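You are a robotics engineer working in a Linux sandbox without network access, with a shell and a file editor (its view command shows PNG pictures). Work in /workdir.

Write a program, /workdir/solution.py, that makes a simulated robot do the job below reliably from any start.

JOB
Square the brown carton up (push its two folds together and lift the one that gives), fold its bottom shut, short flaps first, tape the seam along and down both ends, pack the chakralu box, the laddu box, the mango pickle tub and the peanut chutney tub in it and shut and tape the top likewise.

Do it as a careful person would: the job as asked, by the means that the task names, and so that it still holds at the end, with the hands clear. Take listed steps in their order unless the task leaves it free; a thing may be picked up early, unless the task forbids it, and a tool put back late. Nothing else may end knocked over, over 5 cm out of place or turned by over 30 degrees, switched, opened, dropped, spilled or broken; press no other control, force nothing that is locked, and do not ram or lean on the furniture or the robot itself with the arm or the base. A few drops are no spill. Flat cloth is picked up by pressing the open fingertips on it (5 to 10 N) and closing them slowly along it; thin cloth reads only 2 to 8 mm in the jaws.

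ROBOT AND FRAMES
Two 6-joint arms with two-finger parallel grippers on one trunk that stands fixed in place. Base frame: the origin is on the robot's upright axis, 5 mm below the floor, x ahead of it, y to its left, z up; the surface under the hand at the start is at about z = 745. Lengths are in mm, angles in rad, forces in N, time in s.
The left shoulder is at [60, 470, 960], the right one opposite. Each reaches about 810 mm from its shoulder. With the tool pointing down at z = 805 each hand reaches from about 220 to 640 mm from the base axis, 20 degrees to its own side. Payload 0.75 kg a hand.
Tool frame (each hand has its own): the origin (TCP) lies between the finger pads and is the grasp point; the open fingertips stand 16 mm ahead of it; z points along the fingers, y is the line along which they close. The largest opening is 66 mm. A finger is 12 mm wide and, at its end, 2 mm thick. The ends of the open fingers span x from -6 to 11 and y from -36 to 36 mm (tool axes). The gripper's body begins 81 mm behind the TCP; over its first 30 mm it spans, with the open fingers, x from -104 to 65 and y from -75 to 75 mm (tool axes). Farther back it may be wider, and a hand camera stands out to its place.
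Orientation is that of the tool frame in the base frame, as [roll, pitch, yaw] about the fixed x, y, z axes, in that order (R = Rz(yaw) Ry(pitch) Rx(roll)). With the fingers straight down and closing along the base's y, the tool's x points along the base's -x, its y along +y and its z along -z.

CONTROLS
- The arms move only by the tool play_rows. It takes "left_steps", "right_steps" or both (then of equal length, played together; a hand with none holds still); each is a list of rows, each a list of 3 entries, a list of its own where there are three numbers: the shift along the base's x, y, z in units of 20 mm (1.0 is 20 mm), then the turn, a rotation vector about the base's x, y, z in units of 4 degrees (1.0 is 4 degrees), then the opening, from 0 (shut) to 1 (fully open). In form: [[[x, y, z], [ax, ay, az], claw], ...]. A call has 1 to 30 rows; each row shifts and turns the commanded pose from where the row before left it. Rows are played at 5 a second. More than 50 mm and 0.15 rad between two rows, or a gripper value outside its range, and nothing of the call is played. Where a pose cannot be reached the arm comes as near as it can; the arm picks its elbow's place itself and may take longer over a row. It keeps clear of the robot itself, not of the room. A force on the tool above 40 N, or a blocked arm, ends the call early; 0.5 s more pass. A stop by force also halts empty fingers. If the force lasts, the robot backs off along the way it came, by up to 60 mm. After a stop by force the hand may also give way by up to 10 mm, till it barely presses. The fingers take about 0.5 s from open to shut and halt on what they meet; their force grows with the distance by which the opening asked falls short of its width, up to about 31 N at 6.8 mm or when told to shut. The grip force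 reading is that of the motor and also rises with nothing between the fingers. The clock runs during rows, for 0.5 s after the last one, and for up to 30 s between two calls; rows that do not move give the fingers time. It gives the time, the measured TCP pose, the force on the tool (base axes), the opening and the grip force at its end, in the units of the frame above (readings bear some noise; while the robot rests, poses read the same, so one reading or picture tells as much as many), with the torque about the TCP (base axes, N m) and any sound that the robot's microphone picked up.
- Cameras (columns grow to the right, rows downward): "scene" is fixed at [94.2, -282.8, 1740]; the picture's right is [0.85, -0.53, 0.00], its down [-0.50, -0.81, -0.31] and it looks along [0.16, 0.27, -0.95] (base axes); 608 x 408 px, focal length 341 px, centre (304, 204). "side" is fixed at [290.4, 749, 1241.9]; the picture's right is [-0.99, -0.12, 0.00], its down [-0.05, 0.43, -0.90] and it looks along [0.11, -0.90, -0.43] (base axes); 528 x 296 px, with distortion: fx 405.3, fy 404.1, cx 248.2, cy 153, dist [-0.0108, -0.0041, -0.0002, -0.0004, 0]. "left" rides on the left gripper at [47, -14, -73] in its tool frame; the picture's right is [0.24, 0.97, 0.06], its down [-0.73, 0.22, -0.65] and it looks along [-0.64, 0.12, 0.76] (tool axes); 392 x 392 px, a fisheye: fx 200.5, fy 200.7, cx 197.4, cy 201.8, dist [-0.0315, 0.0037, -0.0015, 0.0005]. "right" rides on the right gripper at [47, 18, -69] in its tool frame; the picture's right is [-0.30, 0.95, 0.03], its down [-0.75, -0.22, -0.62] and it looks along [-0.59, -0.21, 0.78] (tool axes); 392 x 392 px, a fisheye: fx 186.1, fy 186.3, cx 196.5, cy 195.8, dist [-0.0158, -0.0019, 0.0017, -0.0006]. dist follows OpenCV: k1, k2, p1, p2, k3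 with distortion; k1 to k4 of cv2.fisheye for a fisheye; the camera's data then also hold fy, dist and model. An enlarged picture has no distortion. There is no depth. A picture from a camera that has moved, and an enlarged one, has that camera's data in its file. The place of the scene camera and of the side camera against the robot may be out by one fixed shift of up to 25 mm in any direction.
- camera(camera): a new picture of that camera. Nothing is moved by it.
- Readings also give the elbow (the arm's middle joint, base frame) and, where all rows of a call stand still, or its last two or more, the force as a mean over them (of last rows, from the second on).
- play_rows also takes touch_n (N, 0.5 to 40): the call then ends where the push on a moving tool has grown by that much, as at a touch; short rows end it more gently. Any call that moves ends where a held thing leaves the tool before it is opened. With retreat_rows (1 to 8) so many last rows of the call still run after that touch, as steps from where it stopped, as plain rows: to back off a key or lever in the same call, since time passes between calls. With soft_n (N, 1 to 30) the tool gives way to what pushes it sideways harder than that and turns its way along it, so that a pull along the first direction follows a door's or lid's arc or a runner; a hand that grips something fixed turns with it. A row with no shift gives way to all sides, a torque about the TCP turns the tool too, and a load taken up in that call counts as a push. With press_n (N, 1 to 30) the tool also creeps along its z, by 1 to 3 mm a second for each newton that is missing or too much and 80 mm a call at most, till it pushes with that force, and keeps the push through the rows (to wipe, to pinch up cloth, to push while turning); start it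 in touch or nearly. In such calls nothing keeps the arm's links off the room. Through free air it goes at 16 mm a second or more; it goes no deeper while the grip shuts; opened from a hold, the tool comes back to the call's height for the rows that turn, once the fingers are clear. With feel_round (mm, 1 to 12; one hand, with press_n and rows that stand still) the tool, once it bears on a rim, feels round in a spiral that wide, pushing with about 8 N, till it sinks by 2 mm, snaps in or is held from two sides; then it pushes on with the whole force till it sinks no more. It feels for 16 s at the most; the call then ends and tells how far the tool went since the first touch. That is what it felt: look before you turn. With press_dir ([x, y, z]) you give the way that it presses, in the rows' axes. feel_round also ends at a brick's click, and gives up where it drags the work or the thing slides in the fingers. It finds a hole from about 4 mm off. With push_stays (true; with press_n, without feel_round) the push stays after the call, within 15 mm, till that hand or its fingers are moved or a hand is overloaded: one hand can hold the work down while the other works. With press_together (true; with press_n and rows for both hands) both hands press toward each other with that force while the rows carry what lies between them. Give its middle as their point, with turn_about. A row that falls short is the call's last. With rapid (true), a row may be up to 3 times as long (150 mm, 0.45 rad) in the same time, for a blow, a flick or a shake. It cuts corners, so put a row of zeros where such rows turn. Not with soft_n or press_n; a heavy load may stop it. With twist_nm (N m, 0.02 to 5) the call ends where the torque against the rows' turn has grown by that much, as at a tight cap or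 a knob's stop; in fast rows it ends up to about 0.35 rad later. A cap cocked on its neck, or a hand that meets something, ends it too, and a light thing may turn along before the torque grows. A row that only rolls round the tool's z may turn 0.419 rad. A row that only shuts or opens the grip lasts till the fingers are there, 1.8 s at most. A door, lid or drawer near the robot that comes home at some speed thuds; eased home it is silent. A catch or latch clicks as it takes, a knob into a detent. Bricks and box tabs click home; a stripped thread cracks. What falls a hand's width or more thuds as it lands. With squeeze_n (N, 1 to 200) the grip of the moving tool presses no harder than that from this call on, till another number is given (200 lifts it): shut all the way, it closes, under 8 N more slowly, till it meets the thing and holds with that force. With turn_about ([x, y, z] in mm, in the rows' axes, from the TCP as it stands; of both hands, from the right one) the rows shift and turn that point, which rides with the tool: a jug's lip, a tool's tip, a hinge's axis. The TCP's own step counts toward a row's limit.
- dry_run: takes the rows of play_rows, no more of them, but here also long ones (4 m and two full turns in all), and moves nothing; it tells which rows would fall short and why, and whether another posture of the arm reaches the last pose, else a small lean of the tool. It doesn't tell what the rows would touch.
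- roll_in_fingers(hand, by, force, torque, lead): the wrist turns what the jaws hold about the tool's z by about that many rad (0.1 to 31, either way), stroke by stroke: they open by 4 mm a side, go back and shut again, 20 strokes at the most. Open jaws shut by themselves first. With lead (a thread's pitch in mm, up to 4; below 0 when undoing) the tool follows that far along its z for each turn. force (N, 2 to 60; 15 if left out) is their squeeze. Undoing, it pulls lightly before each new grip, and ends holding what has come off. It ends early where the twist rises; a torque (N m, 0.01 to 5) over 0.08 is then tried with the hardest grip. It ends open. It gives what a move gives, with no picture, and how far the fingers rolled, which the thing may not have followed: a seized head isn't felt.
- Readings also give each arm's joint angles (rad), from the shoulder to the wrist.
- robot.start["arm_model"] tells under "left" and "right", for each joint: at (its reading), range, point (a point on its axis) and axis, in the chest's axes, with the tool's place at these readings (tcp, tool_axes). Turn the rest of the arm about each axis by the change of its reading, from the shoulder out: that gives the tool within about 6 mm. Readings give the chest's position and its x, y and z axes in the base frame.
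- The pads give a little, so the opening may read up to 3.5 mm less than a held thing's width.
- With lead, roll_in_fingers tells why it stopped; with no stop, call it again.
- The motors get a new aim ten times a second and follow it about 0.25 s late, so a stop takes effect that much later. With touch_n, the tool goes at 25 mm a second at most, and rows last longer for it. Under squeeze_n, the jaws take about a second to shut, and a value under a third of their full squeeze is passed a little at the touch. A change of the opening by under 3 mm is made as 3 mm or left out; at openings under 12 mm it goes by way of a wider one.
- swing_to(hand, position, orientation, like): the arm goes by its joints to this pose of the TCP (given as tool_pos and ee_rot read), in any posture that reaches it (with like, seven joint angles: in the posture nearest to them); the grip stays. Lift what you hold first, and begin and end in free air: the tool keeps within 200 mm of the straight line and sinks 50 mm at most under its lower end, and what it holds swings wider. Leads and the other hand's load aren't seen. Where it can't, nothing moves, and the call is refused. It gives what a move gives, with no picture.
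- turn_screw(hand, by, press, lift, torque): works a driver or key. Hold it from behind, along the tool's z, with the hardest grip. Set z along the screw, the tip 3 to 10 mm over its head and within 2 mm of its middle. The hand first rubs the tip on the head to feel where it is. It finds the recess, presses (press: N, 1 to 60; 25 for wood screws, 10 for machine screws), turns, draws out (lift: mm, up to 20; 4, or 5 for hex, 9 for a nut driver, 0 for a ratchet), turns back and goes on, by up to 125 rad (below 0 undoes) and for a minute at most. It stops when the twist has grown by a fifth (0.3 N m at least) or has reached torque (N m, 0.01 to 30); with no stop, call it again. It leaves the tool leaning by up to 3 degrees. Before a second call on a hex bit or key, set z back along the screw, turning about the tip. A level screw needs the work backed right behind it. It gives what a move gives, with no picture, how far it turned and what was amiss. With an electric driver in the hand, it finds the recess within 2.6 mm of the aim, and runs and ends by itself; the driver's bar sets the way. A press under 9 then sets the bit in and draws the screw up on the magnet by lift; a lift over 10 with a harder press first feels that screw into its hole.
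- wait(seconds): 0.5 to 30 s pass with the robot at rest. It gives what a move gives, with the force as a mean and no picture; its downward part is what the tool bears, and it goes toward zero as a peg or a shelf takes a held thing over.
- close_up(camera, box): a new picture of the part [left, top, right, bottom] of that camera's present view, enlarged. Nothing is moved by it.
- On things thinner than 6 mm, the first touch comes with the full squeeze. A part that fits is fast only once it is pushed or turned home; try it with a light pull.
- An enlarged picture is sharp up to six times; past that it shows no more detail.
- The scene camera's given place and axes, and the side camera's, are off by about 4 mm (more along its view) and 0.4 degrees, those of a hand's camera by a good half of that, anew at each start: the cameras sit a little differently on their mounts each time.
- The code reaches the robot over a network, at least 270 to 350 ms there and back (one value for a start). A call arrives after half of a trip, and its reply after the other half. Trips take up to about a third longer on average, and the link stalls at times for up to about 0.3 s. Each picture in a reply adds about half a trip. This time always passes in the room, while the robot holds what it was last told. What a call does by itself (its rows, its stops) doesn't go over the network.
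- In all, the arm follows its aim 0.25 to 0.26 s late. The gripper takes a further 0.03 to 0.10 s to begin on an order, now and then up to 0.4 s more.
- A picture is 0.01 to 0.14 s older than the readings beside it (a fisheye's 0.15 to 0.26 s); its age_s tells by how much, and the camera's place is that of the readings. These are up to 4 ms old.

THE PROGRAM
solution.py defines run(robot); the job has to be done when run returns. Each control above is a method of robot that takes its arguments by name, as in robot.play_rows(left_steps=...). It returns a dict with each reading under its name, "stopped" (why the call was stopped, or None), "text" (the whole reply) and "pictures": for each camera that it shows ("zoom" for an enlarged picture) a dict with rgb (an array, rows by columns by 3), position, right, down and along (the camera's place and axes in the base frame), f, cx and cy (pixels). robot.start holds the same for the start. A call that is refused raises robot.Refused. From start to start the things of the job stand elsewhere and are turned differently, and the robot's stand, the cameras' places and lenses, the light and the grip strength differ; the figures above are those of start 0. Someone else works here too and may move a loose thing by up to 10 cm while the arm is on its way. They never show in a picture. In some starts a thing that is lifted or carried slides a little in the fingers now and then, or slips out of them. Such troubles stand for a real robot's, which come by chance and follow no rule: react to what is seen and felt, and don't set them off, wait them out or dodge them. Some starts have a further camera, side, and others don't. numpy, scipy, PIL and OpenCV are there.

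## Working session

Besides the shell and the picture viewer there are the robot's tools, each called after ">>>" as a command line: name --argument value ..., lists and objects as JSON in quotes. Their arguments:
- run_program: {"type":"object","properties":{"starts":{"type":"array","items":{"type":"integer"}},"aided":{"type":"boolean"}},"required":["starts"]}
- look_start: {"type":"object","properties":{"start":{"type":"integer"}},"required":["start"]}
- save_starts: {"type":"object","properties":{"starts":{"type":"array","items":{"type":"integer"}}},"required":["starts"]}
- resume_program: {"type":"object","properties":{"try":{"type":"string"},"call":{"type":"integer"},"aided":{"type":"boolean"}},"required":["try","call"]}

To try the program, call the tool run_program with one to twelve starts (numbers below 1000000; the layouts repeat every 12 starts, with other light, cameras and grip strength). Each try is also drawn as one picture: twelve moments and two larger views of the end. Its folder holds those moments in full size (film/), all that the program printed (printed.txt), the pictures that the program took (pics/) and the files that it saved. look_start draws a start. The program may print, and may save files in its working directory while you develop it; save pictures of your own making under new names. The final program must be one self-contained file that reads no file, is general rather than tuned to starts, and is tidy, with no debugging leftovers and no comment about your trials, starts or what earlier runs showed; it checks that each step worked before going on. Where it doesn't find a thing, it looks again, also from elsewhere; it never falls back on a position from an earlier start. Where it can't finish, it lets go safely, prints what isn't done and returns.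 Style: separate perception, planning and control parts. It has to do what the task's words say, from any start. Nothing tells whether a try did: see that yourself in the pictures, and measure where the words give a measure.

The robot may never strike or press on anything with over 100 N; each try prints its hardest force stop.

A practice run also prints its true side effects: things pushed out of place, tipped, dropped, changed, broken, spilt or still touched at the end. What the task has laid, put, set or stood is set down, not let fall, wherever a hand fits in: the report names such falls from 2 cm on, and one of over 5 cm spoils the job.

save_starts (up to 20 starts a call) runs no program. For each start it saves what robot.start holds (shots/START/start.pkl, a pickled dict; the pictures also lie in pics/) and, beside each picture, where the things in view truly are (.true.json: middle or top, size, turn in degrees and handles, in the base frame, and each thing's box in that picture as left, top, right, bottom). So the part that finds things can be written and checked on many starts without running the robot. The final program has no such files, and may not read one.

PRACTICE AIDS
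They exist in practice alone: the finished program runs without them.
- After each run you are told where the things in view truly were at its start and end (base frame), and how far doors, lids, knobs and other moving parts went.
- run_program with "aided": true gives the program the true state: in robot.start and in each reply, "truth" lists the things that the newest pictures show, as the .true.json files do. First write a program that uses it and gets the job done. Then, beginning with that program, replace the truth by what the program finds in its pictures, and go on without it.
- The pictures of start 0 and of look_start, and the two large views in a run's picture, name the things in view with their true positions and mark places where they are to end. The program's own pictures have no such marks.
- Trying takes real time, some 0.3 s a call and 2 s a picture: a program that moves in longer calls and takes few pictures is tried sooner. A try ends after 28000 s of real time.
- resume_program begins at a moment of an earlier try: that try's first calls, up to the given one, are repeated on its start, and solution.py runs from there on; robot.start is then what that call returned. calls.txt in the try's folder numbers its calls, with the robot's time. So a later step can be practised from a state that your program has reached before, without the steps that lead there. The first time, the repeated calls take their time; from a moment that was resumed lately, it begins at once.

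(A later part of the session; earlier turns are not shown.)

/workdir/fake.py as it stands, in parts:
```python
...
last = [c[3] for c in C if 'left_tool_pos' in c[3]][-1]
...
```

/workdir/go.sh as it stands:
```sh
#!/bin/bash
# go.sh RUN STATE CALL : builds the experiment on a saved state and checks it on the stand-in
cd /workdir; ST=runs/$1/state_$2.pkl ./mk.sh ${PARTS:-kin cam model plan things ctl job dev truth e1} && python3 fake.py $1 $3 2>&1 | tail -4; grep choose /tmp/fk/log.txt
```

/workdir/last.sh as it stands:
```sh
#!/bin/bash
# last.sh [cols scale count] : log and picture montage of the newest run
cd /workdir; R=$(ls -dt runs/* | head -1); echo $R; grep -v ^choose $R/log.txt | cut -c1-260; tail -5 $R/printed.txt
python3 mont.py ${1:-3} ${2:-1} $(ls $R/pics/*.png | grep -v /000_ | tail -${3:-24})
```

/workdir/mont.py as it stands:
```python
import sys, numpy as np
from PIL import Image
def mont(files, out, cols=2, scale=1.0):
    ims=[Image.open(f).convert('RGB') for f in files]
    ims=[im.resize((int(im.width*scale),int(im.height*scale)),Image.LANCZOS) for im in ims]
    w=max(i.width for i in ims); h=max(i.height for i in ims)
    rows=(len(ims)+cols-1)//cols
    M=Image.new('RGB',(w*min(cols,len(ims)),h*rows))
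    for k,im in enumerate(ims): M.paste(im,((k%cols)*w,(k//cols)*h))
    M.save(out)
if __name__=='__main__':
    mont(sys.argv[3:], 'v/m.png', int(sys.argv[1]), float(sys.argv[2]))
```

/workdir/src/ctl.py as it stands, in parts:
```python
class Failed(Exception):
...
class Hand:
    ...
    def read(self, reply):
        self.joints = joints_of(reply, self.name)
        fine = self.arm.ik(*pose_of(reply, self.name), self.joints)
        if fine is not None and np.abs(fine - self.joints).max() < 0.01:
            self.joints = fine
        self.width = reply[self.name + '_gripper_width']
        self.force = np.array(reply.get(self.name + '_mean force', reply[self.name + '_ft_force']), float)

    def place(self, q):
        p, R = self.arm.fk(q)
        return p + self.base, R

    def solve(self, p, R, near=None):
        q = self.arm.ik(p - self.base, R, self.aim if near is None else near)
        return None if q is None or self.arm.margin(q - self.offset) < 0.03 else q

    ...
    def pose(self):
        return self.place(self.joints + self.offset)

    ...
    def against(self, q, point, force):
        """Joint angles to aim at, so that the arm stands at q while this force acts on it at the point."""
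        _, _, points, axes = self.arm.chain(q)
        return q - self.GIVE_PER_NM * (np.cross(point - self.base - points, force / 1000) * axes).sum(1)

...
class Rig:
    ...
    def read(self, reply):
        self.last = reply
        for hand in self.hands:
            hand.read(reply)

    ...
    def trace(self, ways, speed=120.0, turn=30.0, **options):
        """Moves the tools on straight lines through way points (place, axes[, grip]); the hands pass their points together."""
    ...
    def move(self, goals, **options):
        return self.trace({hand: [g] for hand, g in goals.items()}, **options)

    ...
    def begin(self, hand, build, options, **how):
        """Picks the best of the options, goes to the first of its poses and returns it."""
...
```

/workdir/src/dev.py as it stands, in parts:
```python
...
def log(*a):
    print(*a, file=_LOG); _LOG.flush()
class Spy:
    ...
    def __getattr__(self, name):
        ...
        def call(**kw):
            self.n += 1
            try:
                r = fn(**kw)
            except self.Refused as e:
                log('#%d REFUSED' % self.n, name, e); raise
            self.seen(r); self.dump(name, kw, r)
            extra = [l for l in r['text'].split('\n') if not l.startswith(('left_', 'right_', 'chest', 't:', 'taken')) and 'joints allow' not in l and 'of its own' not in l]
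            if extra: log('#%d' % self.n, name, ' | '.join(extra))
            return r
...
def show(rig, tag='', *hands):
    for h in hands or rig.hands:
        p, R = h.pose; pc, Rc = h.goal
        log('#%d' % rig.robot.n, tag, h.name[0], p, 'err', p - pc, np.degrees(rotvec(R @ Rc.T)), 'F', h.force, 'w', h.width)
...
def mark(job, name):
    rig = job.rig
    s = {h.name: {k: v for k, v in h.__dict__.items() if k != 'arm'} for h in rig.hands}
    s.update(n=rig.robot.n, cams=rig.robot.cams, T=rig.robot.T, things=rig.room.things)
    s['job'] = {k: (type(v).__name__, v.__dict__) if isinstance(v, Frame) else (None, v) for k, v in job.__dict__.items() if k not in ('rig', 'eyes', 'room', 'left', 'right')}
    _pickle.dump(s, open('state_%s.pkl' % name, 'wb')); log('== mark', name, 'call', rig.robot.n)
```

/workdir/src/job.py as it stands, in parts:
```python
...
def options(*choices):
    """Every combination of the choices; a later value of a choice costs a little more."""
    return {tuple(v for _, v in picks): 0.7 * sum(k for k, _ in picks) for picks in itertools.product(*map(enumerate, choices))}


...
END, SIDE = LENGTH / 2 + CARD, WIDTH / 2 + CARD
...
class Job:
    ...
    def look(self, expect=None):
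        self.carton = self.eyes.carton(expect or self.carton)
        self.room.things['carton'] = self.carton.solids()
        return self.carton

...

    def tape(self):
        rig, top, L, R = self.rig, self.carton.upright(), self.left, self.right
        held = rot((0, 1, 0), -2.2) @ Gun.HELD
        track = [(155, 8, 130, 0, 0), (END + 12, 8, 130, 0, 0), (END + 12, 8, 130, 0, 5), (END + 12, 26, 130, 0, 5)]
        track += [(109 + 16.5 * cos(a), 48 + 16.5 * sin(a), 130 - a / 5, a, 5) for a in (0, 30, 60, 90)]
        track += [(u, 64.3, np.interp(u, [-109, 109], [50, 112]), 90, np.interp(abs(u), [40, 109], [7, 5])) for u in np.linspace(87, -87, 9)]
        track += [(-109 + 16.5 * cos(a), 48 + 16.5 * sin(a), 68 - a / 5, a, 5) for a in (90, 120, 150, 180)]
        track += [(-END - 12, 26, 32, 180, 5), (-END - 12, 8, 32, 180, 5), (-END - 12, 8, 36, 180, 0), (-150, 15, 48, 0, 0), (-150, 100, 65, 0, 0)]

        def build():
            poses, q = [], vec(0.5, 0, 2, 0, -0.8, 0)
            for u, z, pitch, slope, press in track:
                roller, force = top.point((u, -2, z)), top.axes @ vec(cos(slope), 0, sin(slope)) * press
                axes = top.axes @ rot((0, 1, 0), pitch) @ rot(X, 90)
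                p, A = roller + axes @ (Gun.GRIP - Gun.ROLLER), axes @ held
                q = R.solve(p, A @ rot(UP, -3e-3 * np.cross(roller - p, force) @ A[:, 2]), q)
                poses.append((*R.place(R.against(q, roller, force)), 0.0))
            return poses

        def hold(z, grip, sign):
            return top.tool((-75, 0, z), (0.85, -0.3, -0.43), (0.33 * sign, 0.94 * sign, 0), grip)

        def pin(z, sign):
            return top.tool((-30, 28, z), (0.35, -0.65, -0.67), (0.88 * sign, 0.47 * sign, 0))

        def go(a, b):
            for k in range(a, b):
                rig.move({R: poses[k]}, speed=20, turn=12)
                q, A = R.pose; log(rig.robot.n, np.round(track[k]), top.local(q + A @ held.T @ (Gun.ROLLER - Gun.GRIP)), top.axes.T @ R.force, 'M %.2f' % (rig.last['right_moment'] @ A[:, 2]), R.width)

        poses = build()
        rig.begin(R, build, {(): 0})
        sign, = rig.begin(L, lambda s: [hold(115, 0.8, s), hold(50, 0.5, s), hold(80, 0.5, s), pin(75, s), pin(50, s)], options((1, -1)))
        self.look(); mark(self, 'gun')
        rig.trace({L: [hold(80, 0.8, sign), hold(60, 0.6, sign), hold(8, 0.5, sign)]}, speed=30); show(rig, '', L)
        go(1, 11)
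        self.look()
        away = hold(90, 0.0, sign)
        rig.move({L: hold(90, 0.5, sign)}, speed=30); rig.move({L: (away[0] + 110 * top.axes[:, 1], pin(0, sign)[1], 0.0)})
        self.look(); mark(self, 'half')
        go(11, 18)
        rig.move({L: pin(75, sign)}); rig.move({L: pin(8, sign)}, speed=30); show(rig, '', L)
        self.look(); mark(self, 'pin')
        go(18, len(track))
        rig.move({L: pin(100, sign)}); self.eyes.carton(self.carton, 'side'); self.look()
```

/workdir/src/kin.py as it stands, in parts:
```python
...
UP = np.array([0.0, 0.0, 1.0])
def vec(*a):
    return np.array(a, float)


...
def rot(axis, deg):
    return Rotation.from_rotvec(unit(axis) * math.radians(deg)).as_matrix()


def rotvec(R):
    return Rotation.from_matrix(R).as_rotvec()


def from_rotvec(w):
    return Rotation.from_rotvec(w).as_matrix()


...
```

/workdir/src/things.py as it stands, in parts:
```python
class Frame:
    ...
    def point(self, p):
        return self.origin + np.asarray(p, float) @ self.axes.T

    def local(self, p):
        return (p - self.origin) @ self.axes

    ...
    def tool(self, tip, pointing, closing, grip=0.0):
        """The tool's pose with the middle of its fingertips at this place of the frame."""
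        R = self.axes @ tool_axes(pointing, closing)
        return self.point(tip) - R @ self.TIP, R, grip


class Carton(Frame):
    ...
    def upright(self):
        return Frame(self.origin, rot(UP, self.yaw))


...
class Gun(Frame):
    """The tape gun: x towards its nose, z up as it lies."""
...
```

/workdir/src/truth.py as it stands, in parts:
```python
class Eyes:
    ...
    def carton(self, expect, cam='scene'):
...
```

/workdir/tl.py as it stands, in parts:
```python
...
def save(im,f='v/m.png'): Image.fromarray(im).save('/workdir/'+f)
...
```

```bash
cd /workdir; ./last.sh 3 1 6; python3 tr.py | cut -c1-170
```

```text
runs/058_start11
#100 carton [411.3 -57.2 868.2] az -58.6 up [0.0, -0.0, 1.0] skew 90 [[53, 87, 52, 87], [1, 0, 2, 0]] n 10
== mark gun call 100
#101  l [372.2  11.9 926.9] err [  3.2 -10.1  46.2] [-5.2 -1.7 -0.5] F [-2.7  6.1 29. ] w 33.3
102 [126.   8. 130.   0.   0.] [129.3   0.1   9.7] [  5.3  10.1 -10.5] M -0.25 21.8
#103 play_rows heard: rip
103 [126.   8. 130.   0.   5.] [122.9  -2.   13.6] [ 7.6  8.  -6. ] M -0.90 21.8
104 [126.  26. 130.   0.   5.] [119.8  -1.9  30.8] [  5.1   1.6 -13.3] M -0.72 22.2
#105 play_rows heard: rip
105 [126.  48. 130.   0.   5.] [119.4  -3.   51.4] [  4.7   1.7 -13.3] M -0.77 22.2
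106 [123.  56. 124.  30.   5.] [117.7  -4.3  50.1] [  5.    1.5 -13. ] M -0.47 22.6
107 [117.  62. 118.  60.   5.] [117.9  -8.5  44.6] [  2.9   3.2 -11.8] M -0.12 22.2
108 [109.  64. 112.  90.   5.] [123.7 -10.4  39.1] [  2.6   2.6 -12.5] M -0.23 21.8
#109 play_rows heard: rip
109 [ 87.  64. 106.  90.   6.] [113.9 -11.3  35.2] [  4.    2.1 -11.9] M -0.64 22.2
110 [ 65.  64. 100.  90.   6.] [ 93.6 -11.5  35.6] [ 5.1 -2.9 -9.4] M -0.74 23.7
111 [44. 64. 93. 90.  7.] [ 76.5 -10.3  33.9] [  9.6 -11.1  -4.8] M -1.06 25.2
#112 carton [411.8 -59.7 868.1] az -58.7 up [0.0, 0.0, 1.0] skew 90 [[90, 90, 90, 90], [1, 0, 1, 0]] n 10
#115 carton [462.7  60.6 868.2] az -91.8 up [-0.0, 0.0, 1.0] skew 90 [[53, 87, 56, 87], [1, 0, 1, 0]] n 10
== mark half call 115
116 [22. 64. 87. 90.  7.] [ 23.4 -13.   38.2] [  5.6 -10.2  -3.7] M 0.09 21.8
117 [ 0. 64. 81. 90.  7.] [  2.1 -12.3  38.8] [ 6.3 -9.7 -4.9] M -0.01 21.8
118 [-22.  64.  75.  90.   7.] [-24.3 -10.7  37.9] [ 8.8 -9.9 -4. ] M 0.02 21.8
119 [-44.  64.  69.  90.   7.] [-42.3 -10.1  38. ] [ 11.2 -10.7  -3.5] M -0.23 21.8
120 [-65.  64.  62.  90.   6.] [-67.7  -9.8  40.6] [ 12.7 -10.2  -3.6] M -0.21 21.8
121 [-87.  64.  56.  90.   6.] [-100.    -9.3   39.2] [11.2 -8.8 -4. ] M 0.23 21.8
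#122 play_rows heard: snap
122 [-109.   64.   50.   90.    5.] [-123.3   -8.    39.9] [ 13.4 -10.1  -3.8] M 0.29 21.8
#124 play_rows stops so far: 1, the hardest at 40 N | stopped in row 9 (left hand): the force on the tool passed its limit at 40 N (the readings are from after the stop); the commanded pose is now the measured one
#124  l [436.   -6.4 963.6] err [0. 0. 0.] [0. 0. 0.] F [ 8.7 -7.4  4.2] w 0.0
#125 carton [444.5  22.5 868.2] az -106.3 up [-0.0, -0.0, 1.0] skew 87 [[51, 89, 56, 89], [1, 0, 2, 0]] n 10
== mark pin call 125
#126 play_rows stops so far: 1, the hardest at 40 N
126 [-117.   62.   44.  120.    5.] [-117.8   -6.1   40.8] [ 14.9 -10.9  -4.7] M 0.29 21.8
#127 play_rows stops so far: 1, the hardest at 40 N
127 [-123.   56.   38.  150.    5.] [-113.4   -2.5   48. ] [11.7 -9.7 -3.8] M 0.54 21.8
#128 play_rows stops so far: 1, the hardest at 40 N
128 [-126.   48.   32.  180.    5.] [-110.     1.    56.8] [ 17.3 -11.6  -3.1] M 0.63 21.8
#129 play_rows stops so far: 1, the hardest at 40 N
129 [-126.   26.   32.  180.    5.] [-108.9    0.5   35.9] [-0.8  0.8 -0.1] M 0.37 21.8
#130 play_rows stops so far: 1, the hardest at 40 N
130 [-126.    8.   32.  180.    5.] [-108.5    0.1   15.9] [ 1.9 -1.3  0.2] M 0.37 21.8
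#131 play_rows stops so far: 2, the hardest at 40 N | stopped in row 5 (right hand): the force on the tool passed its limit at 40 N (the readings are from after the stop); the commanded pose is now the measured one
131 [-126.    8.   36.  180.    0.] [-125.7   -5.   -17.7] [ 5.4 -3.9 -2.5] M 0.31 21.8
#132 play_rows stops so far: 3, the hardest at 40 N | stopped in row 9 (right hand): the force on the tool passed its limit at 40 N (the readings are from after the stop); the commanded pose is now the measured one
132 [-150   15   48    0    0] [-132.5   -1.8  -24.1] [ 4.3 -2.7 -1.5] M 0.26 21.8
#133 play_rows stops so far: 4, the hardest at 40 N | stopped in row 6 (right hand): the force on the tool passed its limit at 40 N (the readings are from after the stop); the commanded pose is now the measured one
133 [-150  100   65    0    0] [-135.5    0.8  -27.8] [ 3.8 -3.6 -2.8] M 0.27 21.8
#134 play_rows stops so far: 4, the hardest at 40 N
#135 carton [447.4  20.6 868.2] az -105.7 up [-0.0, 0.0, 1.0] skew 87 [[51, 89, 53, 89], [-1, 0, 1, 0]] n 10
#136 carton [447.4  20.6 868.2] az -105.7 up [-0.0, 0.0, 1.0] skew 87 [[51, 89, 53, 89], [-1, 0, 1, 0]] n 10
== mark taped call 136
0 [411.3 -57.2 868.2] az -58.6 [53. 87. 52.  0.] roller [ 375.8  -81.5 -127.3] axis yaw 52.8 tilt -0.9 pitch 67.7 
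94 [411.4 -57.2 868.4] az -58.6 [53. 87. 52.  0.] roller [ 452.3 -252.9  288.9] axis yaw -52.8 tilt 18.8 pitch -55.8 
95 [411.4 -57.2 868.3] az -58.6 [53. 87. 52.  0.] roller [317.6 -41.5  62. ] axis yaw -26.0 tilt 15.0 pitch 92.2 
97 [411.3 -57.2 868.2] az -58.6 [53. 87. 52. 87.] roller [156.6   3.7   8. ] axis yaw -1.2 tilt -1.1 pitch 129.3 
98 [411.3 -57.2 868.2] az -58.6 [53. 87. 52. 87.] roller [157.9   3.1   7.3] axis yaw -1.2 tilt -1.1 pitch 129.0 
99 [411.3 -57.2 868.2] az -58.6 [53. 87. 52. 87.] roller [157.9   3.    7.1] axis yaw -1.2 tilt -1.2 pitch 129.0 
101 [411.7 -59.5 868.1] az -58.4 [90. 90. 90. 90.] roller [155.8   3.4   7.4] axis yaw -1.4 tilt -1.1 pitch 129.0 
102 [411.7 -59.6 868.1] az -58.5 [90. 90. 90. 90.] roller [126.1   4.    7.1] axis yaw -1.3 tilt -1.1 pitch 129.3 
103 [411.8 -59.6 868.1] az -58.6 [90. 90. 90. 90.] roller [124.7   1.4   3.7] axis yaw 0.2 tilt -1.8 pitch 128.2 rip
104 [411.8 -59.6 868.1] az -58.6 [90. 90. 90. 90.] roller [124.7   2.3  17.1] axis yaw 0.3 tilt -1.8 pitch 127.0 
105 [411.8 -59.6 868.1] az -58.6 [90. 90. 90. 90.] roller [124.3   2.8  37.5] axis yaw 0.3 tilt -1.8 pitch 126.8 rip
106 [411.8 -59.6 868.1] az -58.6 [90. 90. 90. 90.] roller [125.6   1.5  36.3] axis yaw -0.3 tilt -0.0 pitch 120.0 
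107 [411.8 -59.6 868.1] az -58.6 [90. 90. 90. 90.] roller [125.2   0.2  33.6] axis yaw -0.2 tilt -0.0 pitch 112.7 
108 [411.8 -59.7 868.1] az -58.7 [90. 90. 90. 90.] roller [126.6   1.7  31. ] axis yaw -1.2 tilt 0.0 pitch 105.6 
109 [411.8 -59.7 868.1] az -58.7 [90. 90. 90. 90.] roller [124.3   0.3  25.8] axis yaw 1.2 tilt -0.2 pitch 95.6 rip
110 [411.8 -59.7 868.1] az -58.7 [90. 90. 90. 90.] roller [124.4   2.   24.7] axis yaw 1.1 tilt -0.2 pitch 84.0 
111 [411.8 -59.7 868.1] az -58.7 [90. 90. 90. 90.] roller [125.    6.6  27.6] axis yaw -0.9 tilt -1.1 pitch 72.3 
113 [377.8   2.  868.2] az -58.3 [57. 88. 60. 88.] roller [125.4   5.8  24.5] axis yaw -1.3 tilt -2.2 pitch 89.0 
114 [462.2  60.5 868.1] az -91.7 [53. 87. 56. 87.] roller [161.2 -13.6  25.1] axis yaw 32.9 tilt -1.8 pitch 90.7 
116 [462.7  60.7 868.2] az -91.8 [53. 87. 56. 87.] roller [137.4 -29.3  26.8] axis yaw 33.1 tilt -1.7 pitch 87.5 
117 [467.8  75.3 868.1] az -96.8 [53. 87. 54. 87.] roller [137.  -31.7  27.7] axis yaw 36.6 tilt -1.9 pitch 83.2 
118 [471.8  95.4 868.1] az -102.4 [53. 87. 53. 87.] roller [141.  -34.4  27.1] axis yaw 41.6 tilt -1.9 pitch 80.7 
119 [475.1 106.8 868.1] az -105.9 [52. 87. 53. 87.] roller [143.  -38.5  27.8] axis yaw 43.2 tilt -1.6 pitch 76.6 
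120 [476.1 109.1 868.1] az -106.2 [52. 88. 53. 88.] roller [144.4 -67.7  33.9] axis yaw 43.5 tilt 4.3 pitch 68.3 
121 [476.7 111.1 868.1] az -106.7 [52. 89. 54. 89.] roller [ 133.  -100.9   32.8] axis yaw 42.2 tilt 6.9 pitch 64.0 
122 [476.7 111.1 868.1] az -106.7 [52. 89. 54. 89.] roller [ 115.1 -115.6   34.2] axis yaw 42.1 tilt 6.0 pitch 60.0 snap
123 [442.7  25.2 868.1] az -106.6 [52. 89. 56. 89.] roller [  23.5 -107.2   34.6] axis yaw 41.8 tilt 6.0 pitch 59.5 
124 [444.5  22.5 868.1] az -106.3 [51. 89. 56. 89.] roller [  20.3 -114.8   30.3] axis yaw 42.1 tilt 6.9 pitch 60.3 
126 [444.5  22.5 868.2] az -106.3 [51. 89. 56. 89.] roller [  23.3 -105.4   35.4] axis yaw 40.8 tilt 6.0 pitch 53.2 
127 [447.7  20.7 868.2] az -105.8 [51. 89. 55. 89.] roller [  21.7 -106.6   41.4] axis yaw 39.5 tilt 5.1 pitch 46.3 
128 [447.7  20.7 868.2] az -105.8 [51. 89. 55. 89.] roller [  25.4 -105.9   49.1] axis yaw 38.0 tilt 4.2 pitch 38.4 
129 [447.7  20.7 868.2] az -105.8 [51. 89. 55. 89.] roller [  27.2 -106.7   28.2] axis yaw 37.5 tilt 4.0 pitch 37.4 
130 [447.7  20.7 868.2] az -105.8 [51. 89. 55. 89.] roller [  28.1 -106.     9.2] axis yaw 37.5 tilt 4.0 pitch 36.8 
131 [447.7  20.7 868.1] az -105.8 [51. 89. 54. 89.] roller [  19.9 -122.6  -24.5] axis yaw 38.5 tilt 6.1 pitch 42.7 
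132 [447.6  20.7 868.1] az -105.8 [51. 89. 54. 89.] roller [  12.6 -124.2  -30.4] axis yaw 38.7 tilt 6.1 pitch 45.5 
133 [447.6  20.5 868.1] az -105.8 [51. 89. 54. 89.] roller [   8.2 -126.4  -34.5] axis yaw 39.2 tilt 7.0 pitch 47.0 
134 [447.4  20.6 868.2] az -105.7 [51. 89. 53. 89.] roller [   8.1 -126.1  -34.5] axis yaw 39.2 tilt 7.0 pitch 47.0 
```

View /workdir/v/m.png

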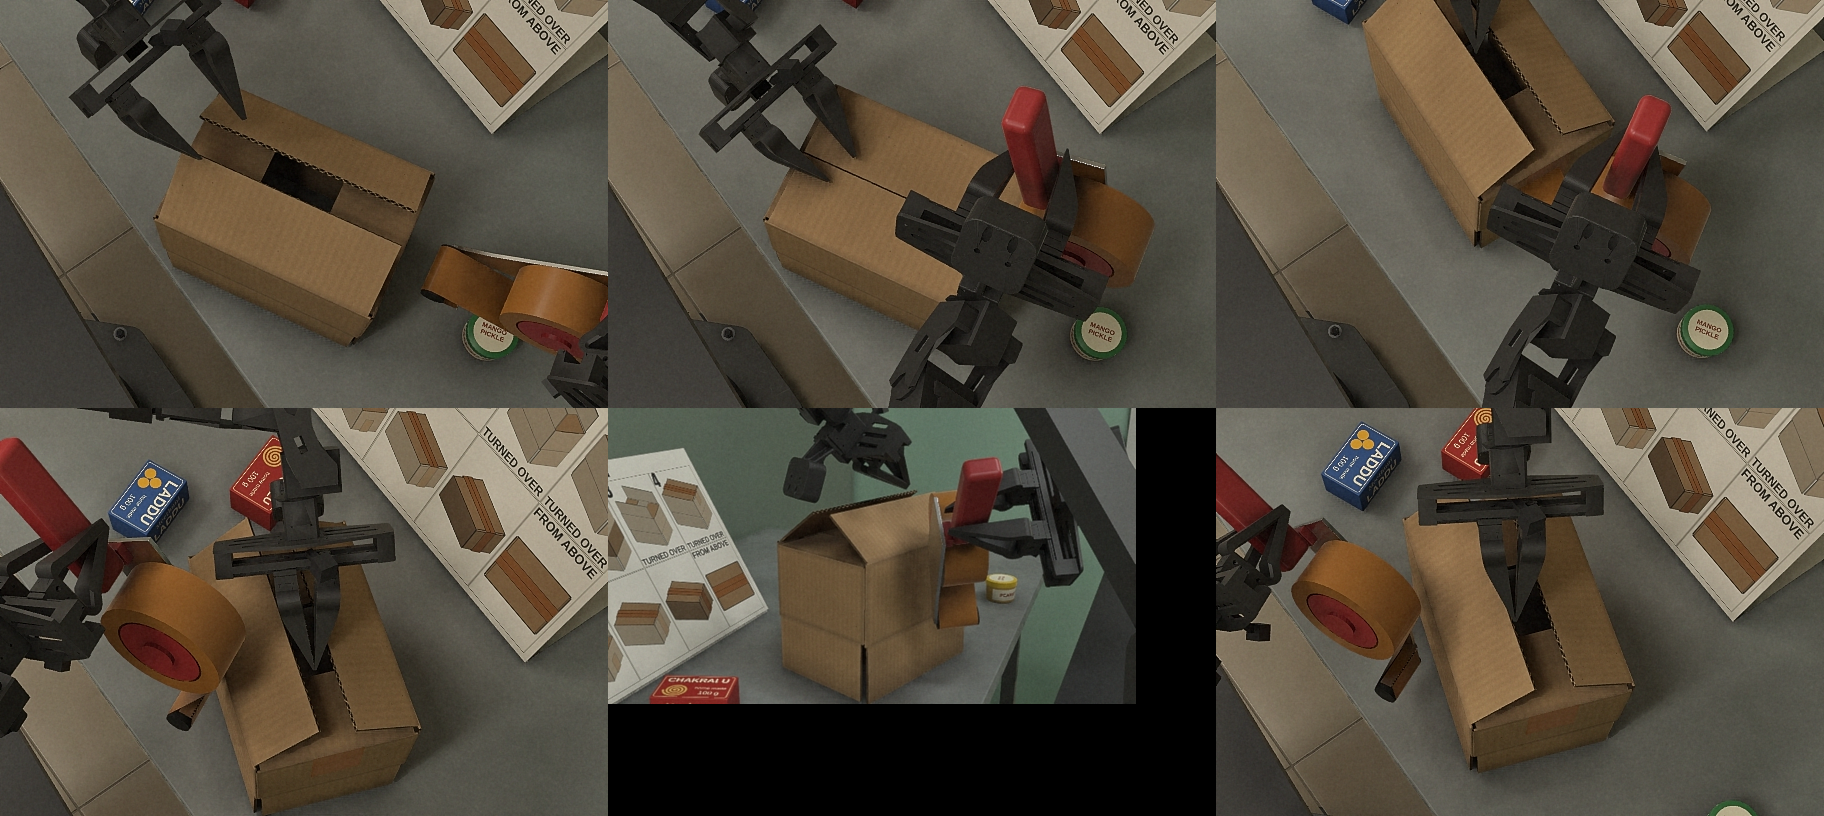

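```bash
cd /workdir; ls runs/058_start11/pics | tail; python3 -c "
from PIL import Image
import glob
f=sorted(glob.glob('runs/058_start11/pics/*.png'))[-1]
im=Image.open(f); print(im.size); im.crop((230,220,430,380)).resize((1000,800),Image.LANCZOS).save('v/a.png')"; cat src/e_tape1.py src/e_tape2.py; grep -i rip runs/035_start11/log.txt runs/036_start11/log.txt runs/037_start11/log.txt | head -40
```

```text
150_zoom.json
150_zoom.png
154_zoom.json
154_zoom.png
165_zoom.json
165_zoom.png
176_zoom.json
176_zoom.png
177_zoom.json
177_zoom.png
(608, 408)
def run(robot):
    robot, rig = boot(robot); L, Rt = rig.hands
    def look(cam='side'):
        zoom(robot, cam, vec(455, -90, 920), 150); tshow(robot, 'red tape gun'); return true_carton(rig)
    c, F = look('scene'); F = rot(UP, math.degrees(math.atan2(F[1, 0], F[0, 0]))); at, gun = helpers(c, F)
    known = set(robot.T)
    rig.move({Rt: gun(126, 5, 85)}, speed=20); show(rig, '', Rt); look('scene')
    rig.move({Rt: gun(112, 5, 85)}, speed=20); show(rig, '', Rt); look('scene')
    rig.move({Rt: gun(112, 48, 85)}, speed=20); show(rig, '', Rt); look('scene')
    rig.trace({Rt: [gun(110, 58, 82), gun(100, 60, 80), gun(70, 54, 80)]}, speed=20); show(rig, '', Rt); look('scene')
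    rig.trace({Rt: [gun(20, 54, 80)]}, speed=20); show(rig, '', Rt); look('scene'); robot.camera(camera='right')
    log(set(robot.T) - known)
    mark(rig, 'half')
def run(robot):
    robot, rig = boot(robot); L, Rt = rig.hands
    def look(cam='side'):
        zoom(robot, cam, vec(440, -60, 900), 160); return true_carton(rig)
    c, F = look('scene'); F = rot(UP, math.degrees(math.atan2(F[1, 0], F[0, 0]))); at, gun = helpers(c, F)
    def go(u, z, p, speed=15):
        rig.move({Rt: gun(u, z, p, -5)}, speed=speed, turn=12)
        q, R = Rt.pose; log((u, z, round(p)), F.T @ (q + R @ DOWN.T @ (ROLLER - GL) - c), F.T @ Rt.force)
    hold = lambda u, v, z, grip: at((u, v, z), (0.85, -0.3, -0.43), (0.33, 0.94, 0), grip)
    pin = lambda z: at((-70, 52, z), (0.45, -0.55, -0.7), (0.77, 0.63, 0), 0)
    rig.move({L: hold(-75, 0, 25, 0.5)}, speed=30)
    go(135, -25, 85); go(95, -25, 85)
    for z in (-10, 0, 10, 20, 30, 40, 50): go(95, z, 85)
    go(95, 60, 83); go(80, 50, 80)
    for u in (70, 60, 50, 40): go(u, 42, 80)
    rig.move({L: hold(-75, 0, 80, 0.5)}, speed=30); rig.move({L: pin(75)}); rig.move({L: pin(30)}, speed=30); show(rig, '', L)
    look('scene'); mark(rig, 'pin')
    for u in range(20, -101, 20): go(u, 42, np.interp(u, [-100, 40], [48, 80]))
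    look('scene')
    for u, z in ((-115, 42), (-122, 40), (-116, 33), (-104, 25), (-102, 15), (-102, 5)): go(u, z, 48)
    look()
    go(-130, 5, 48); go(-150, 15, 48); go(-160, 100, 48, 40)
    rig.move({L: pin(100)}); look(); look('scene')
    mark(rig, 'taped')
runs/035_start11/log.txt:#138 play_rows heard: rip
runs/035_start11/log.txt:#140 play_rows heard: rip, rip
runs/036_start11/log.txt:#148 play_rows heard: rip, rip
runs/036_start11/log.txt:#149 play_rows heard: rip, rip
runs/037_start11/log.txt:#136 play_rows heard: rip
runs/037_start11/log.txt:#141 play_rows heard: rip
```

View /workdir/v/a.png

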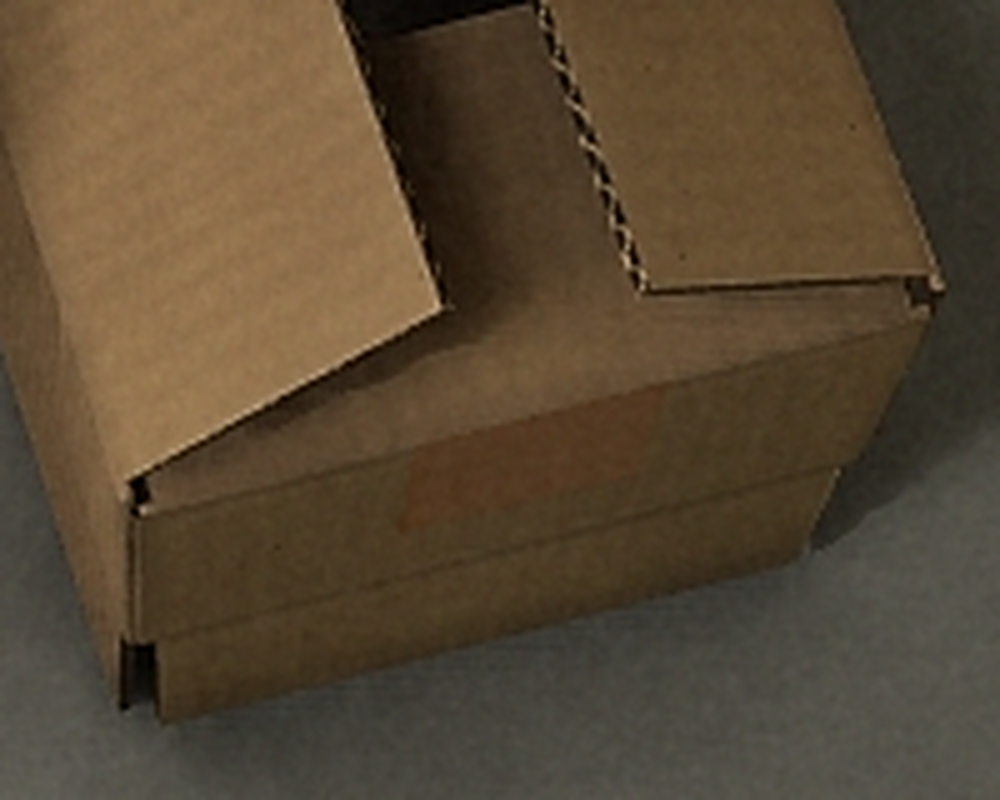

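```bash
cd /workdir; cat >> src/truth.py <<'EOF'
def true_gun(robot, guess):
    from scipy.optimize import least_squares
    g = robot.T['red tape gun']; gc = np.array(g['centre']); h = np.array(g['handles'][0])
    def res(x):
        A = from_rotvec(x) @ guess
        cands = [math.degrees(math.atan2(A[1, k], A[0, k])) for k in (0, 1)]
        yaw = min(((c - g['yaw'] + 90) % 180 - 90 for c in cands), key=abs) if abs(A[2, 0]) > 0.7 else (cands[0] - g['yaw'] + 90) % 180 - 90
        return np.r_[gc + A @ vec(-93.7, -17.7, 0) - h, 0.02 * yaw, np.degrees(np.arccos(A[2, 2])) - g.get('tilt', 0), 3 * x]
    return Gun(gc, from_rotvec(least_squares(res, np.zeros(3)).x) @ guess)
def gshow(job, tag=''):
    rig = job.rig; R = job.right; top = job.carton.upright(); p, A = R.pose
    g = true_gun(rig.robot, A @ Gun.HELD.T); t = rig.robot.T['brown carton']
    log(rig.robot.n, tag, 'roller', top.local(g.point(Gun.ROLLER)), 'inhand', (g.point(Gun.GRIP) - p) @ A, np.degrees(rotvec(A.T @ g.axes @ Gun.HELD)), 'M %.2f' % (rig.last['right_moment'] @ A[:, 2]), R.width, 'c', top.local(np.array(t['centre']))[:2], '%.1f' % (t['yaw'] - top.yaw), rig.last.get('heard') or '')
EOF
python3 - <<'EOF'
import re
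s=open('/workdir/src/dev.py').read()
s=s.replace("'chest', 't:', 'taken'))","'chest', 't:', 'taken', 'heard: rip', 'stops so far'))")
open('/workdir/src/dev.py','w').write(s)
s=open('/workdir/src/job.py').read()
a=s.index("    def tape(self):")
s=s[:a]+'''    def tape(self):
        rig, top, L, R = self.rig, self.carton.upright(), self.left, self.right
        held = rot((0, 1, 0), -2.2) @ Gun.HELD
        W = END + 12
        track = [(155, 10, 110, 0, 0), (W, 10, 110, 0, 0), (W, 10, 110, 4, 0)] + [(W, z, 110, 4, -1.5) for z in (18, 26, 34, 42, 50)]
        track += [(W - 4, 60, 106, 3, -1), (108, 68, 100, 0, 0), (104, 64.3, 98, 0, 6)]
        track += [(u, 64.3, np.interp(u, [-109, 104], [55, 98]), 1.5, 6) for u in (90, 75, 60, 45, 30, 15, 0, -15, -30, -45, -60, -75, -90, -105)]
        track += [(-118, 60, 50, -1, 5), (-W, 48, 42, -4, 2)] + [(-W, z, 40, -4.5, 1.5) for z in (40, 32, 24, 16, 8)] + [(-W, 8, 40, 0, 0), (-150, 15, 48, 0, 0), (-150, 100, 65, 0, 0)]

        def build():
            poses, q = [], vec(0.5, 0, 2, 0, -0.8, 0)
            for u, z, pitch, fu, fz in track:
                roller, force = top.point((u, -2, z)), top.axes @ vec(fu, 0, fz)
                axes = top.axes @ rot((0, 1, 0), pitch) @ rot(X, 90)
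                p, A = roller + axes @ (Gun.GRIP - Gun.ROLLER), axes @ held
                q = R.solve(p, A @ rot(UP, -3.5e-3 * np.cross(roller - p, force) @ A[:, 2]), q)
                poses.append((*R.place(R.against(q, roller, force)), 0.0))
            return poses

        def hold(z, grip, sign):
            return top.tool((-75, 0, z), (0.85, -0.3, -0.43), (0.33 * sign, 0.94 * sign, 0), grip)

        def pin(z, sign):
            return top.tool((-30, 28, z), (0.35, -0.65, -0.67), (0.88 * sign, 0.47 * sign, 0))

        def go(a, b):
            for k in range(a, b):
                if not rig.move({R: poses[k]}, speed=20, turn=12): raise Failed('stop')
                gshow(self, np.round(track[k][:3]))

        poses = build()
        rig.begin(R, build, {(): 0})
        sign, = rig.begin(L, lambda s: [hold(115, 0.8, s), hold(50, 0.5, s), hold(80, 0.5, s), pin(75, s), pin(50, s)], options((1, -1)))
        self.look()
        rig.trace({L: [hold(80, 0.8, sign), hold(60, 0.6, sign), hold(8, 0.5, sign)]}, speed=30); show(rig, '', L)
        mark(self, 'held')
        go(1, 15)
        self.look()
        if top.local(true_gun(rig.robot, R.pose[1] @ Gun.HELD.T).point(Gun.ROLLER))[0] > 80: return
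        away = hold(90, 0.0, sign)
        rig.move({L: hold(90, 0.5, sign)}, speed=30)
        if self.look().flaps[0].min() < 80: return
        rig.move({L: (away[0] + 110 * top.axes[:, 1], pin(0, sign)[1], 0.0)})
        self.look(); mark(self, 'half')
        go(15, 25)
        rig.move({L: pin(75, sign)}); rig.move({L: pin(8, sign)}, speed=30); show(rig, '', L)
        self.look(); mark(self, 'pin')
        go(25, len(track))
        rig.move({L: pin(100, sign)}); self.eyes.carton(self.carton, 'side'); self.look()
'''
open('/workdir/src/job.py','w').write(s)
EOF
./go.sh 058_start11 gun 100
```

```text
0.2 s
fake ok
choose right () gap 28 ease 0.35 [ 17.   8. 120. -25. -39.  39.] [  81.   29.   65.   89.  -50. -111.]
choose left (-1,) gap 14 ease 0.20 [ 44.  15. 108.  95.  30.  69.] [38. 50. 49. 49. 78. 88.]
```

>>> resume_program --try "058_start11" --call 100 --aided true

```text
start 11: the program ran to its end; ended at 420 s after 51 calls; force stops 0; side effects: parcel gun is still touched; picture: runs/059_start11/film.png
truly, at the start (base frame, mm): brown carton middle [446.0, 51.0, 744.0], turned -79.0 degrees; chakralu box middle [569.0, 262.0, 762.0], turned -157.0 degrees; brown carton inside top [402.0, 43.0, 820.0], turned -79.0 degrees; laddu box middle [435.0, 315.0, 760.0], turned -155.0 degrees; mango pickle tub middle [531.0, -264.0, 761.0], turned -56.0 degrees; peanut chutney tub middle [350.0, -313.0, 761.0], turned -83.0 degrees; brown carton back bottom flap middle [386.0, -113.0, 753.0], turned to 0.0 degrees (shut 90.0, open 0.0); brown carton back wall middle [474.0, -96.0, 753.0], turned to 178.0 degrees (shut 90.0, open 0.0); brown carton left bottom flap middle [356.0, 70.0, 750.0], turned to 0.0 degrees (shut 90.0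, open 0.0); brown carton front bottom flap middle [359.0, 35.0, 744.0], turned to 0.0 degrees (shut 90.0, open 0.0); brown carton left wall middle [440.0, 85.0, 750.0], turned to 2.0 degrees (shut 90.0, open 0.0); brown carton back top flap middle [561.0, -80.0, 753.0], turned to 0.0 degrees (shut 90.0, open 0.0); brown carton left top flap middle [523.0, 101.0, 750.0], turned to 0.0 degrees (shut 90.0, open 0.0); brown carton front top flap middle [533.0, 67.0, 744.0], turned to 0.0 degrees (shut 90.0, open 0.0); red tape gun middle [482.0, -432.0, 771.0], turned -3.0 degrees
truly, at the end (base frame, mm): brown carton middle [347.0, -100.0, 868.0], turned -59.0 degrees; chakralu box middle [569.0, 262.0, 762.0], turned -157.0 degrees; brown carton inside top [413.0, -60.0, 913.0], turned -59.0 degrees; laddu box middle [435.0, 315.0, 760.0], turned -155.0 degrees; mango pickle tub middle [534.0, -264.0, 761.0], turned -56.0 degrees; peanut chutney tub middle [350.0, -313.0, 761.0], turned -83.0 degrees; brown carton back bottom flap middle [446.0, -40.0, 919.0], turned to 90.3 degrees (shut 90.0, open 0.0); brown carton left bottom flap middle [375.0, 3.0, 915.0], turned to 90.0 degrees (shut 90.0, open 0.0); red tape gun middle [327.0, 87.0, 1114.0], turned -56.0 degrees; brown carton front bottom flap middle [380.0, -80.0, 919.0], turned to 90.2 degrees (shut 90.0, open 0.0); brown carton back wall middle [479.0, -21.0, 868.0], turned to 90.0 degrees (shut 90.0, open 0.0); brown carton left wall middle [356.0, 36.0, 868.0], turned to 90.0 degrees (shut 90.0, open 0.0); brown carton right bottom flap middle [451.0, -123.0, 915.0], turned to 90.0 degrees (shut 90.0, open 0.0); brown carton right wall middle [470.0, -156.0, 868.0], turned to 90.0 degrees (shut 90.0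, open 0.0); brown carton back top flap middle [478.0, -21.0, 779.0], turned to 0.8 degrees (shut 90.0, open 0.0); brown carton left top flap middle [356.0, 36.0, 783.0], turned to 0.0 degrees (shut 90.0, open 0.0)
truly, parts that move: brown carton back bottom flap turns from 90 (shut) to 0 (open) degrees: 0 at the start, 0 to 90.5 on the way, 90.3 at the end; brown carton back wall turns from 90 (shut) to 0 (open) degrees: 178 at the start, 90 to 178 on the way, 90 at the end; brown carton left bottom flap turns from 90 (shut) to 0 (open) degrees: 0 at the start, 0 to 93 on the way, 90 at the end; brown carton front bottom flap turns from 90 (shut) to 0 (open) degrees: 0 at the start, 0 to 90.5 on the way, 90.2 at the end; brown carton left wall turns from 90 (shut) to 0 (open) degrees: 2 at the start, 2 to 90 on the way, 90 at the end; brown carton back top flap turns from 90 (shut) to 0 (open) degrees: 0 at the start, 0 to 1.9 on the way, 0.8 at the end; brown carton left top flap turns from 90 (shut) to 0 (open) degrees: 0 at the start, 0 to 0 on the way, 0 at the end; brown carton front top flap turns from 90 (shut) to 0 (open) degrees: 0 at the start, 0 to 1.6 on the way, 1.5 at the end
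```

```bash
cd /workdir; ./last.sh 3 1 6
```

```text
runs/059_start11
#104 carton [411.3 -57.2 868.2] az -58.6 up [0.0, -0.0, 1.0] skew 90 [[53, 87, 52, 87], [1, 0, 2, 0]] n 10
#105  l [371.9  12.3 927.2] err [ 2.8 -9.7 46.4] [-5.2 -1.6 -0.3] F [-4.2  5.9 29. ] w 32.9
== mark held call 105
106 [126.  10. 110.] roller [127.5  19.4  10.3] inhand [ 4.  -0.3 -0.3] [-0.7 -7.9  0.6] M -0.24 21.8 c [  2.2 -76.7] -0.4 
107 [126.  10. 110.] roller [128.   26.3   7.1] inhand [ 4.9 -0.5  0.1] [ 3.  -9.5 -2.8] M -0.81 22.2 c [  2.2 -76.7] -0.4 
108 [126.  18. 110.] roller [129.2  22.   18.1] inhand [ 5.3 -0.4  0.1] [-1.1 -8.1 -5. ] M -0.81 22.6 c [  2.2 -76.7] -0.4 
109 [126.  26. 110.] roller [127.6  22.5  27.3] inhand [5.  0.3 0.2] [-0.6 -8.2 -4.8] M -0.72 22.6 c [  2.2 -76.7] -0.4 
110 [126.  34. 110.] roller [126.6  25.4  36.5] inhand [ 4.8 -0.3  0. ] [ 1.  -9.  -4.2] M -0.71 22.6 c [  2.2 -76.7] -0.4 
111 [126.  42. 110.] roller [126.6  25.5  45.5] inhand [ 4.8 -0.5  0.1] [ 1.1 -8.9 -4.2] M -0.71 22.6 c [  2.2 -76.7] -0.4 
112 [126.  50. 110.] roller [121.8  18.8  58.8] inhand [ 5.6 -0.3  0.2] [-4.  -7.3 -5. ] M -0.21 22.6 c [  2.2 -76.7] -0.4 
113 [122.  60. 106.] roller [104.6  18.4  68.5] inhand [5.8 0.  0.3] [-2.7 -7.4 -1.2] M -0.05 21.8 c [  2.2 -76.7] -0.4 
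114 [108  68 100] roller [112.3  13.8  64.6] inhand [5.8 0.7 0.3] [-5.6 -7.2 -1.5] M 0.01 21.8 c [  2.2 -76.7] -0.4 
115 [104.  64.  98.] roller [111.4  18.9  65. ] inhand [5.6 0.2 1. ] [-1.  -7.4  0.6] M 0.36 21.8 c [  2.2 -76.7] -0.4 
116 [90. 64. 95.] roller [73.7  2.9 64.6] inhand [4.2 1.  0.6] [ 1.1 -3.5  2. ] M 0.66 21.8 c [  2.2 -76.7] -0.4 rip
117 [75. 64. 92.] roller [58.8  1.5 64.1] inhand [4.8 0.6 0.7] [ 2.5 -2.5  2.5] M 0.38 21.8 c [  2.2 -76.7] -0.4 
118 [60. 64. 89.] roller [44.8  0.3 64.2] inhand [3.8 1.4 0.4] [ 2.3 -2.1  2. ] M 0.28 21.8 c [  2.2 -76.7] -0.4 rip
119 [45. 64. 86.] roller [29.5 -0.9 64.3] inhand [4.  1.4 0.9] [ 0.2 -2.   2. ] M 0.18 21.8 c [  2.2 -76.7] -0.4 rip
#120 carton [412.9 -59.9 868.2] az -59.2 up [0.0, 0.0, 1.0] skew 90 [[90, 93, 90, 93], [2, 0, 1, 0]] n 10
#122 carton [412.9 -59.9 868.1] az -59.2 up [0.0, 0.0, 1.0] skew 90 [[90, 91, 90, 91], [2, 0, 1, 0]] n 10
#124 carton [412.9 -59.9 868.2] az -59.2 up [0.0, -0.0, 1.0] skew 90 [[90, 90, 90, 90], [2, 0, 1, 0]] n 10
== mark half call 124
125 [30. 64. 83.] roller [11.5 -0.1 64.6] inhand [3.9 1.4 1.2] [ 2.3 -1.8  1.6] M 0.16 21.8 c [ -0.1 -76.6] 0.2 rip
126 [15. 64. 80.] roller [ 3.2 -0.9 64.5] inhand [3.5 1.8 1.1] [ 2.5 -1.8 -0.1] M -0.11 21.8 c [ -0.1 -76.6] 0.2 
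127 [ 0. 64. 77.] roller [-8.3 -1.5 63.9] inhand [4.1 1.7 1.6] [ 2.  -1.5 -0.6] M -0.28 21.8 c [ -0.1 -76.6] 0.2 rip
128 [-15.  64.  74.] roller [-20.5  -2.3  63.9] inhand [3.9 1.6 1.5] [ 1.7 -1.3 -1.4] M -0.44 21.8 c [ -0.1 -76.6] 0.2 rip
129 [-30.  64.  71.] roller [-32.8  -2.2  64.5] inhand [3.4 1.6 1.9] [ 2.7 -0.9 -1.9] M -0.59 21.8 c [ -0.1 -76.6] 0.2 
130 [-45.  64.  68.] roller [-46.4  -3.5  63.9] inhand [3.8 2.2 1.7] [ 2.4 -1.1 -2.7] M -0.65 21.8 c [ -0.1 -76.6] 0.2 rip
131 [-60.  64.  65.] roller [-57.   -5.9  64.1] inhand [2.6 2.1 1.7] [ 1.5 -0.5 -4.2] M -0.78 22.6 c [ -0.1 -76.6] 0.2 rip
132 [-75.  64.  62.] roller [-66.3  -5.4  64.5] inhand [2.7 2.7 1.6] [ 0.9 -0.9 -6.2] M -0.77 22.6 c [ -0.1 -76.6] 0.2 
133 [-90.  64.  59.] roller [-82.5  -6.8  64.5] inhand [2.5 2.5 1.2] [ 1.7 -0.5 -6.8] M -0.85 22.9 c [ -0.1 -76.6] 0.2 rip
134 [-105.   64.   56.] roller [-96.   -7.7  64.4] inhand [2.  3.1 1.7] [ 1.8 -0.5 -7.5] M -0.86 22.9 c [ -0.1 -76.6] 0.2 rip
#136  l [428.3 -16.  931.6] err [  1.9 -10.7  46.5] [-4.2 -1.3  0.6] F [ 13.6 -10.5  28.8] w 0.0
#137 carton [412.9 -59.9 868.2] az -59.2 up [0.0, -0.0, 1.0] skew 90 [[90, 90, 90, 90], [2, 0, 1, 0]] n 10
== mark pin call 137
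138 [-118   60   50] roller [-98.2  -9.3  64.1] inhand [2.5 3.1 1.3] [ 0.8 -0.2 -7.8] M -0.43 22.9 c [ -0.1 -76.6] 0.2 
139 [-126.   48.   42.] roller [-101.2   -8.    63.3] inhand [2.5 3.2 1.2] [ 0.6  0.9 -3.5] M -0.07 22.2 c [ -0.1 -76.6] 0.2 
140 [-126.   40.   40.] roller [-99.8  -6.7  63.6] inhand [2.  2.9 1.4] [ 1.1  1.3 -3.2] M -0.22 21.8 c [ -0.1 -76.6] 0.2 
141 [-126.   32.   40.] roller [-96.1  -6.   63.6] inhand [1.9 3.3 1.1] [ 0.3  1.2 -3.3] M -0.65 21.8 c [ -0.1 -76.6] 0.2 
142 [-126.   24.   40.] roller [-92.3  -7.6  63.1] inhand [2.  2.8 1.3] [ 0.4  1.7 -4. ] M -0.82 22.2 c [ -0.1 -76.6] 0.2 
143 [-126.   16.   40.] roller [-86.9 -10.3  63.6] inhand [0.9 3.5 1.1] [-0.4  2.2 -7.2] M -0.90 22.9 c [ -0.1 -76.6] 0.2 rip
144 [-126.    8.   40.] roller [-82.3 -10.1  63.4] inhand [0.7 3.6 0.8] [-0.7  2.  -9.5] M -1.01 23.7 c [ -0.1 -76.6] 0.2 
145 [-126.    8.   40.] roller [-100.6  -10.8   63.1] inhand [1.1 2.8 1. ] [ -0.7   2.4 -10.4] M -0.64 24.1 c [ -0.1 -76.6] 0.2 rip
#146 play_rows the left forearm leant on something, up to 5 N
146 [-150   15   48] roller [-105.4   -9.1   63.6] inhand [1.1 2.9 0.8] [  0.2   0.9 -13.5] M -1.11 24.8 c [ -0.1 -76.6] 0.2 
#147 play_rows the left forearm leant on something, up to 6 N
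148 [-150  100   65] roller [-170.3    1.2   95.6] inhand [5.1 2.7 1.1] [-0.4 -3.   4.4] M 0.17 22.6 c [  0.7 -77.1] 0.2 
#150 carton [413.  -60.1 868.2] az -59.2 up [0.0, -0.0, 1.0] skew 90 [[90, 90, 90, 90], [2, 0, 1, 0]] n 10
#151 carton [413.  -60.1 868.2] az -59.2 up [0.0, -0.0, 1.0] skew 90 [[90, 90, 90, 90], [2, 0, 1, 0]] n 10
== mark taped call 151
```

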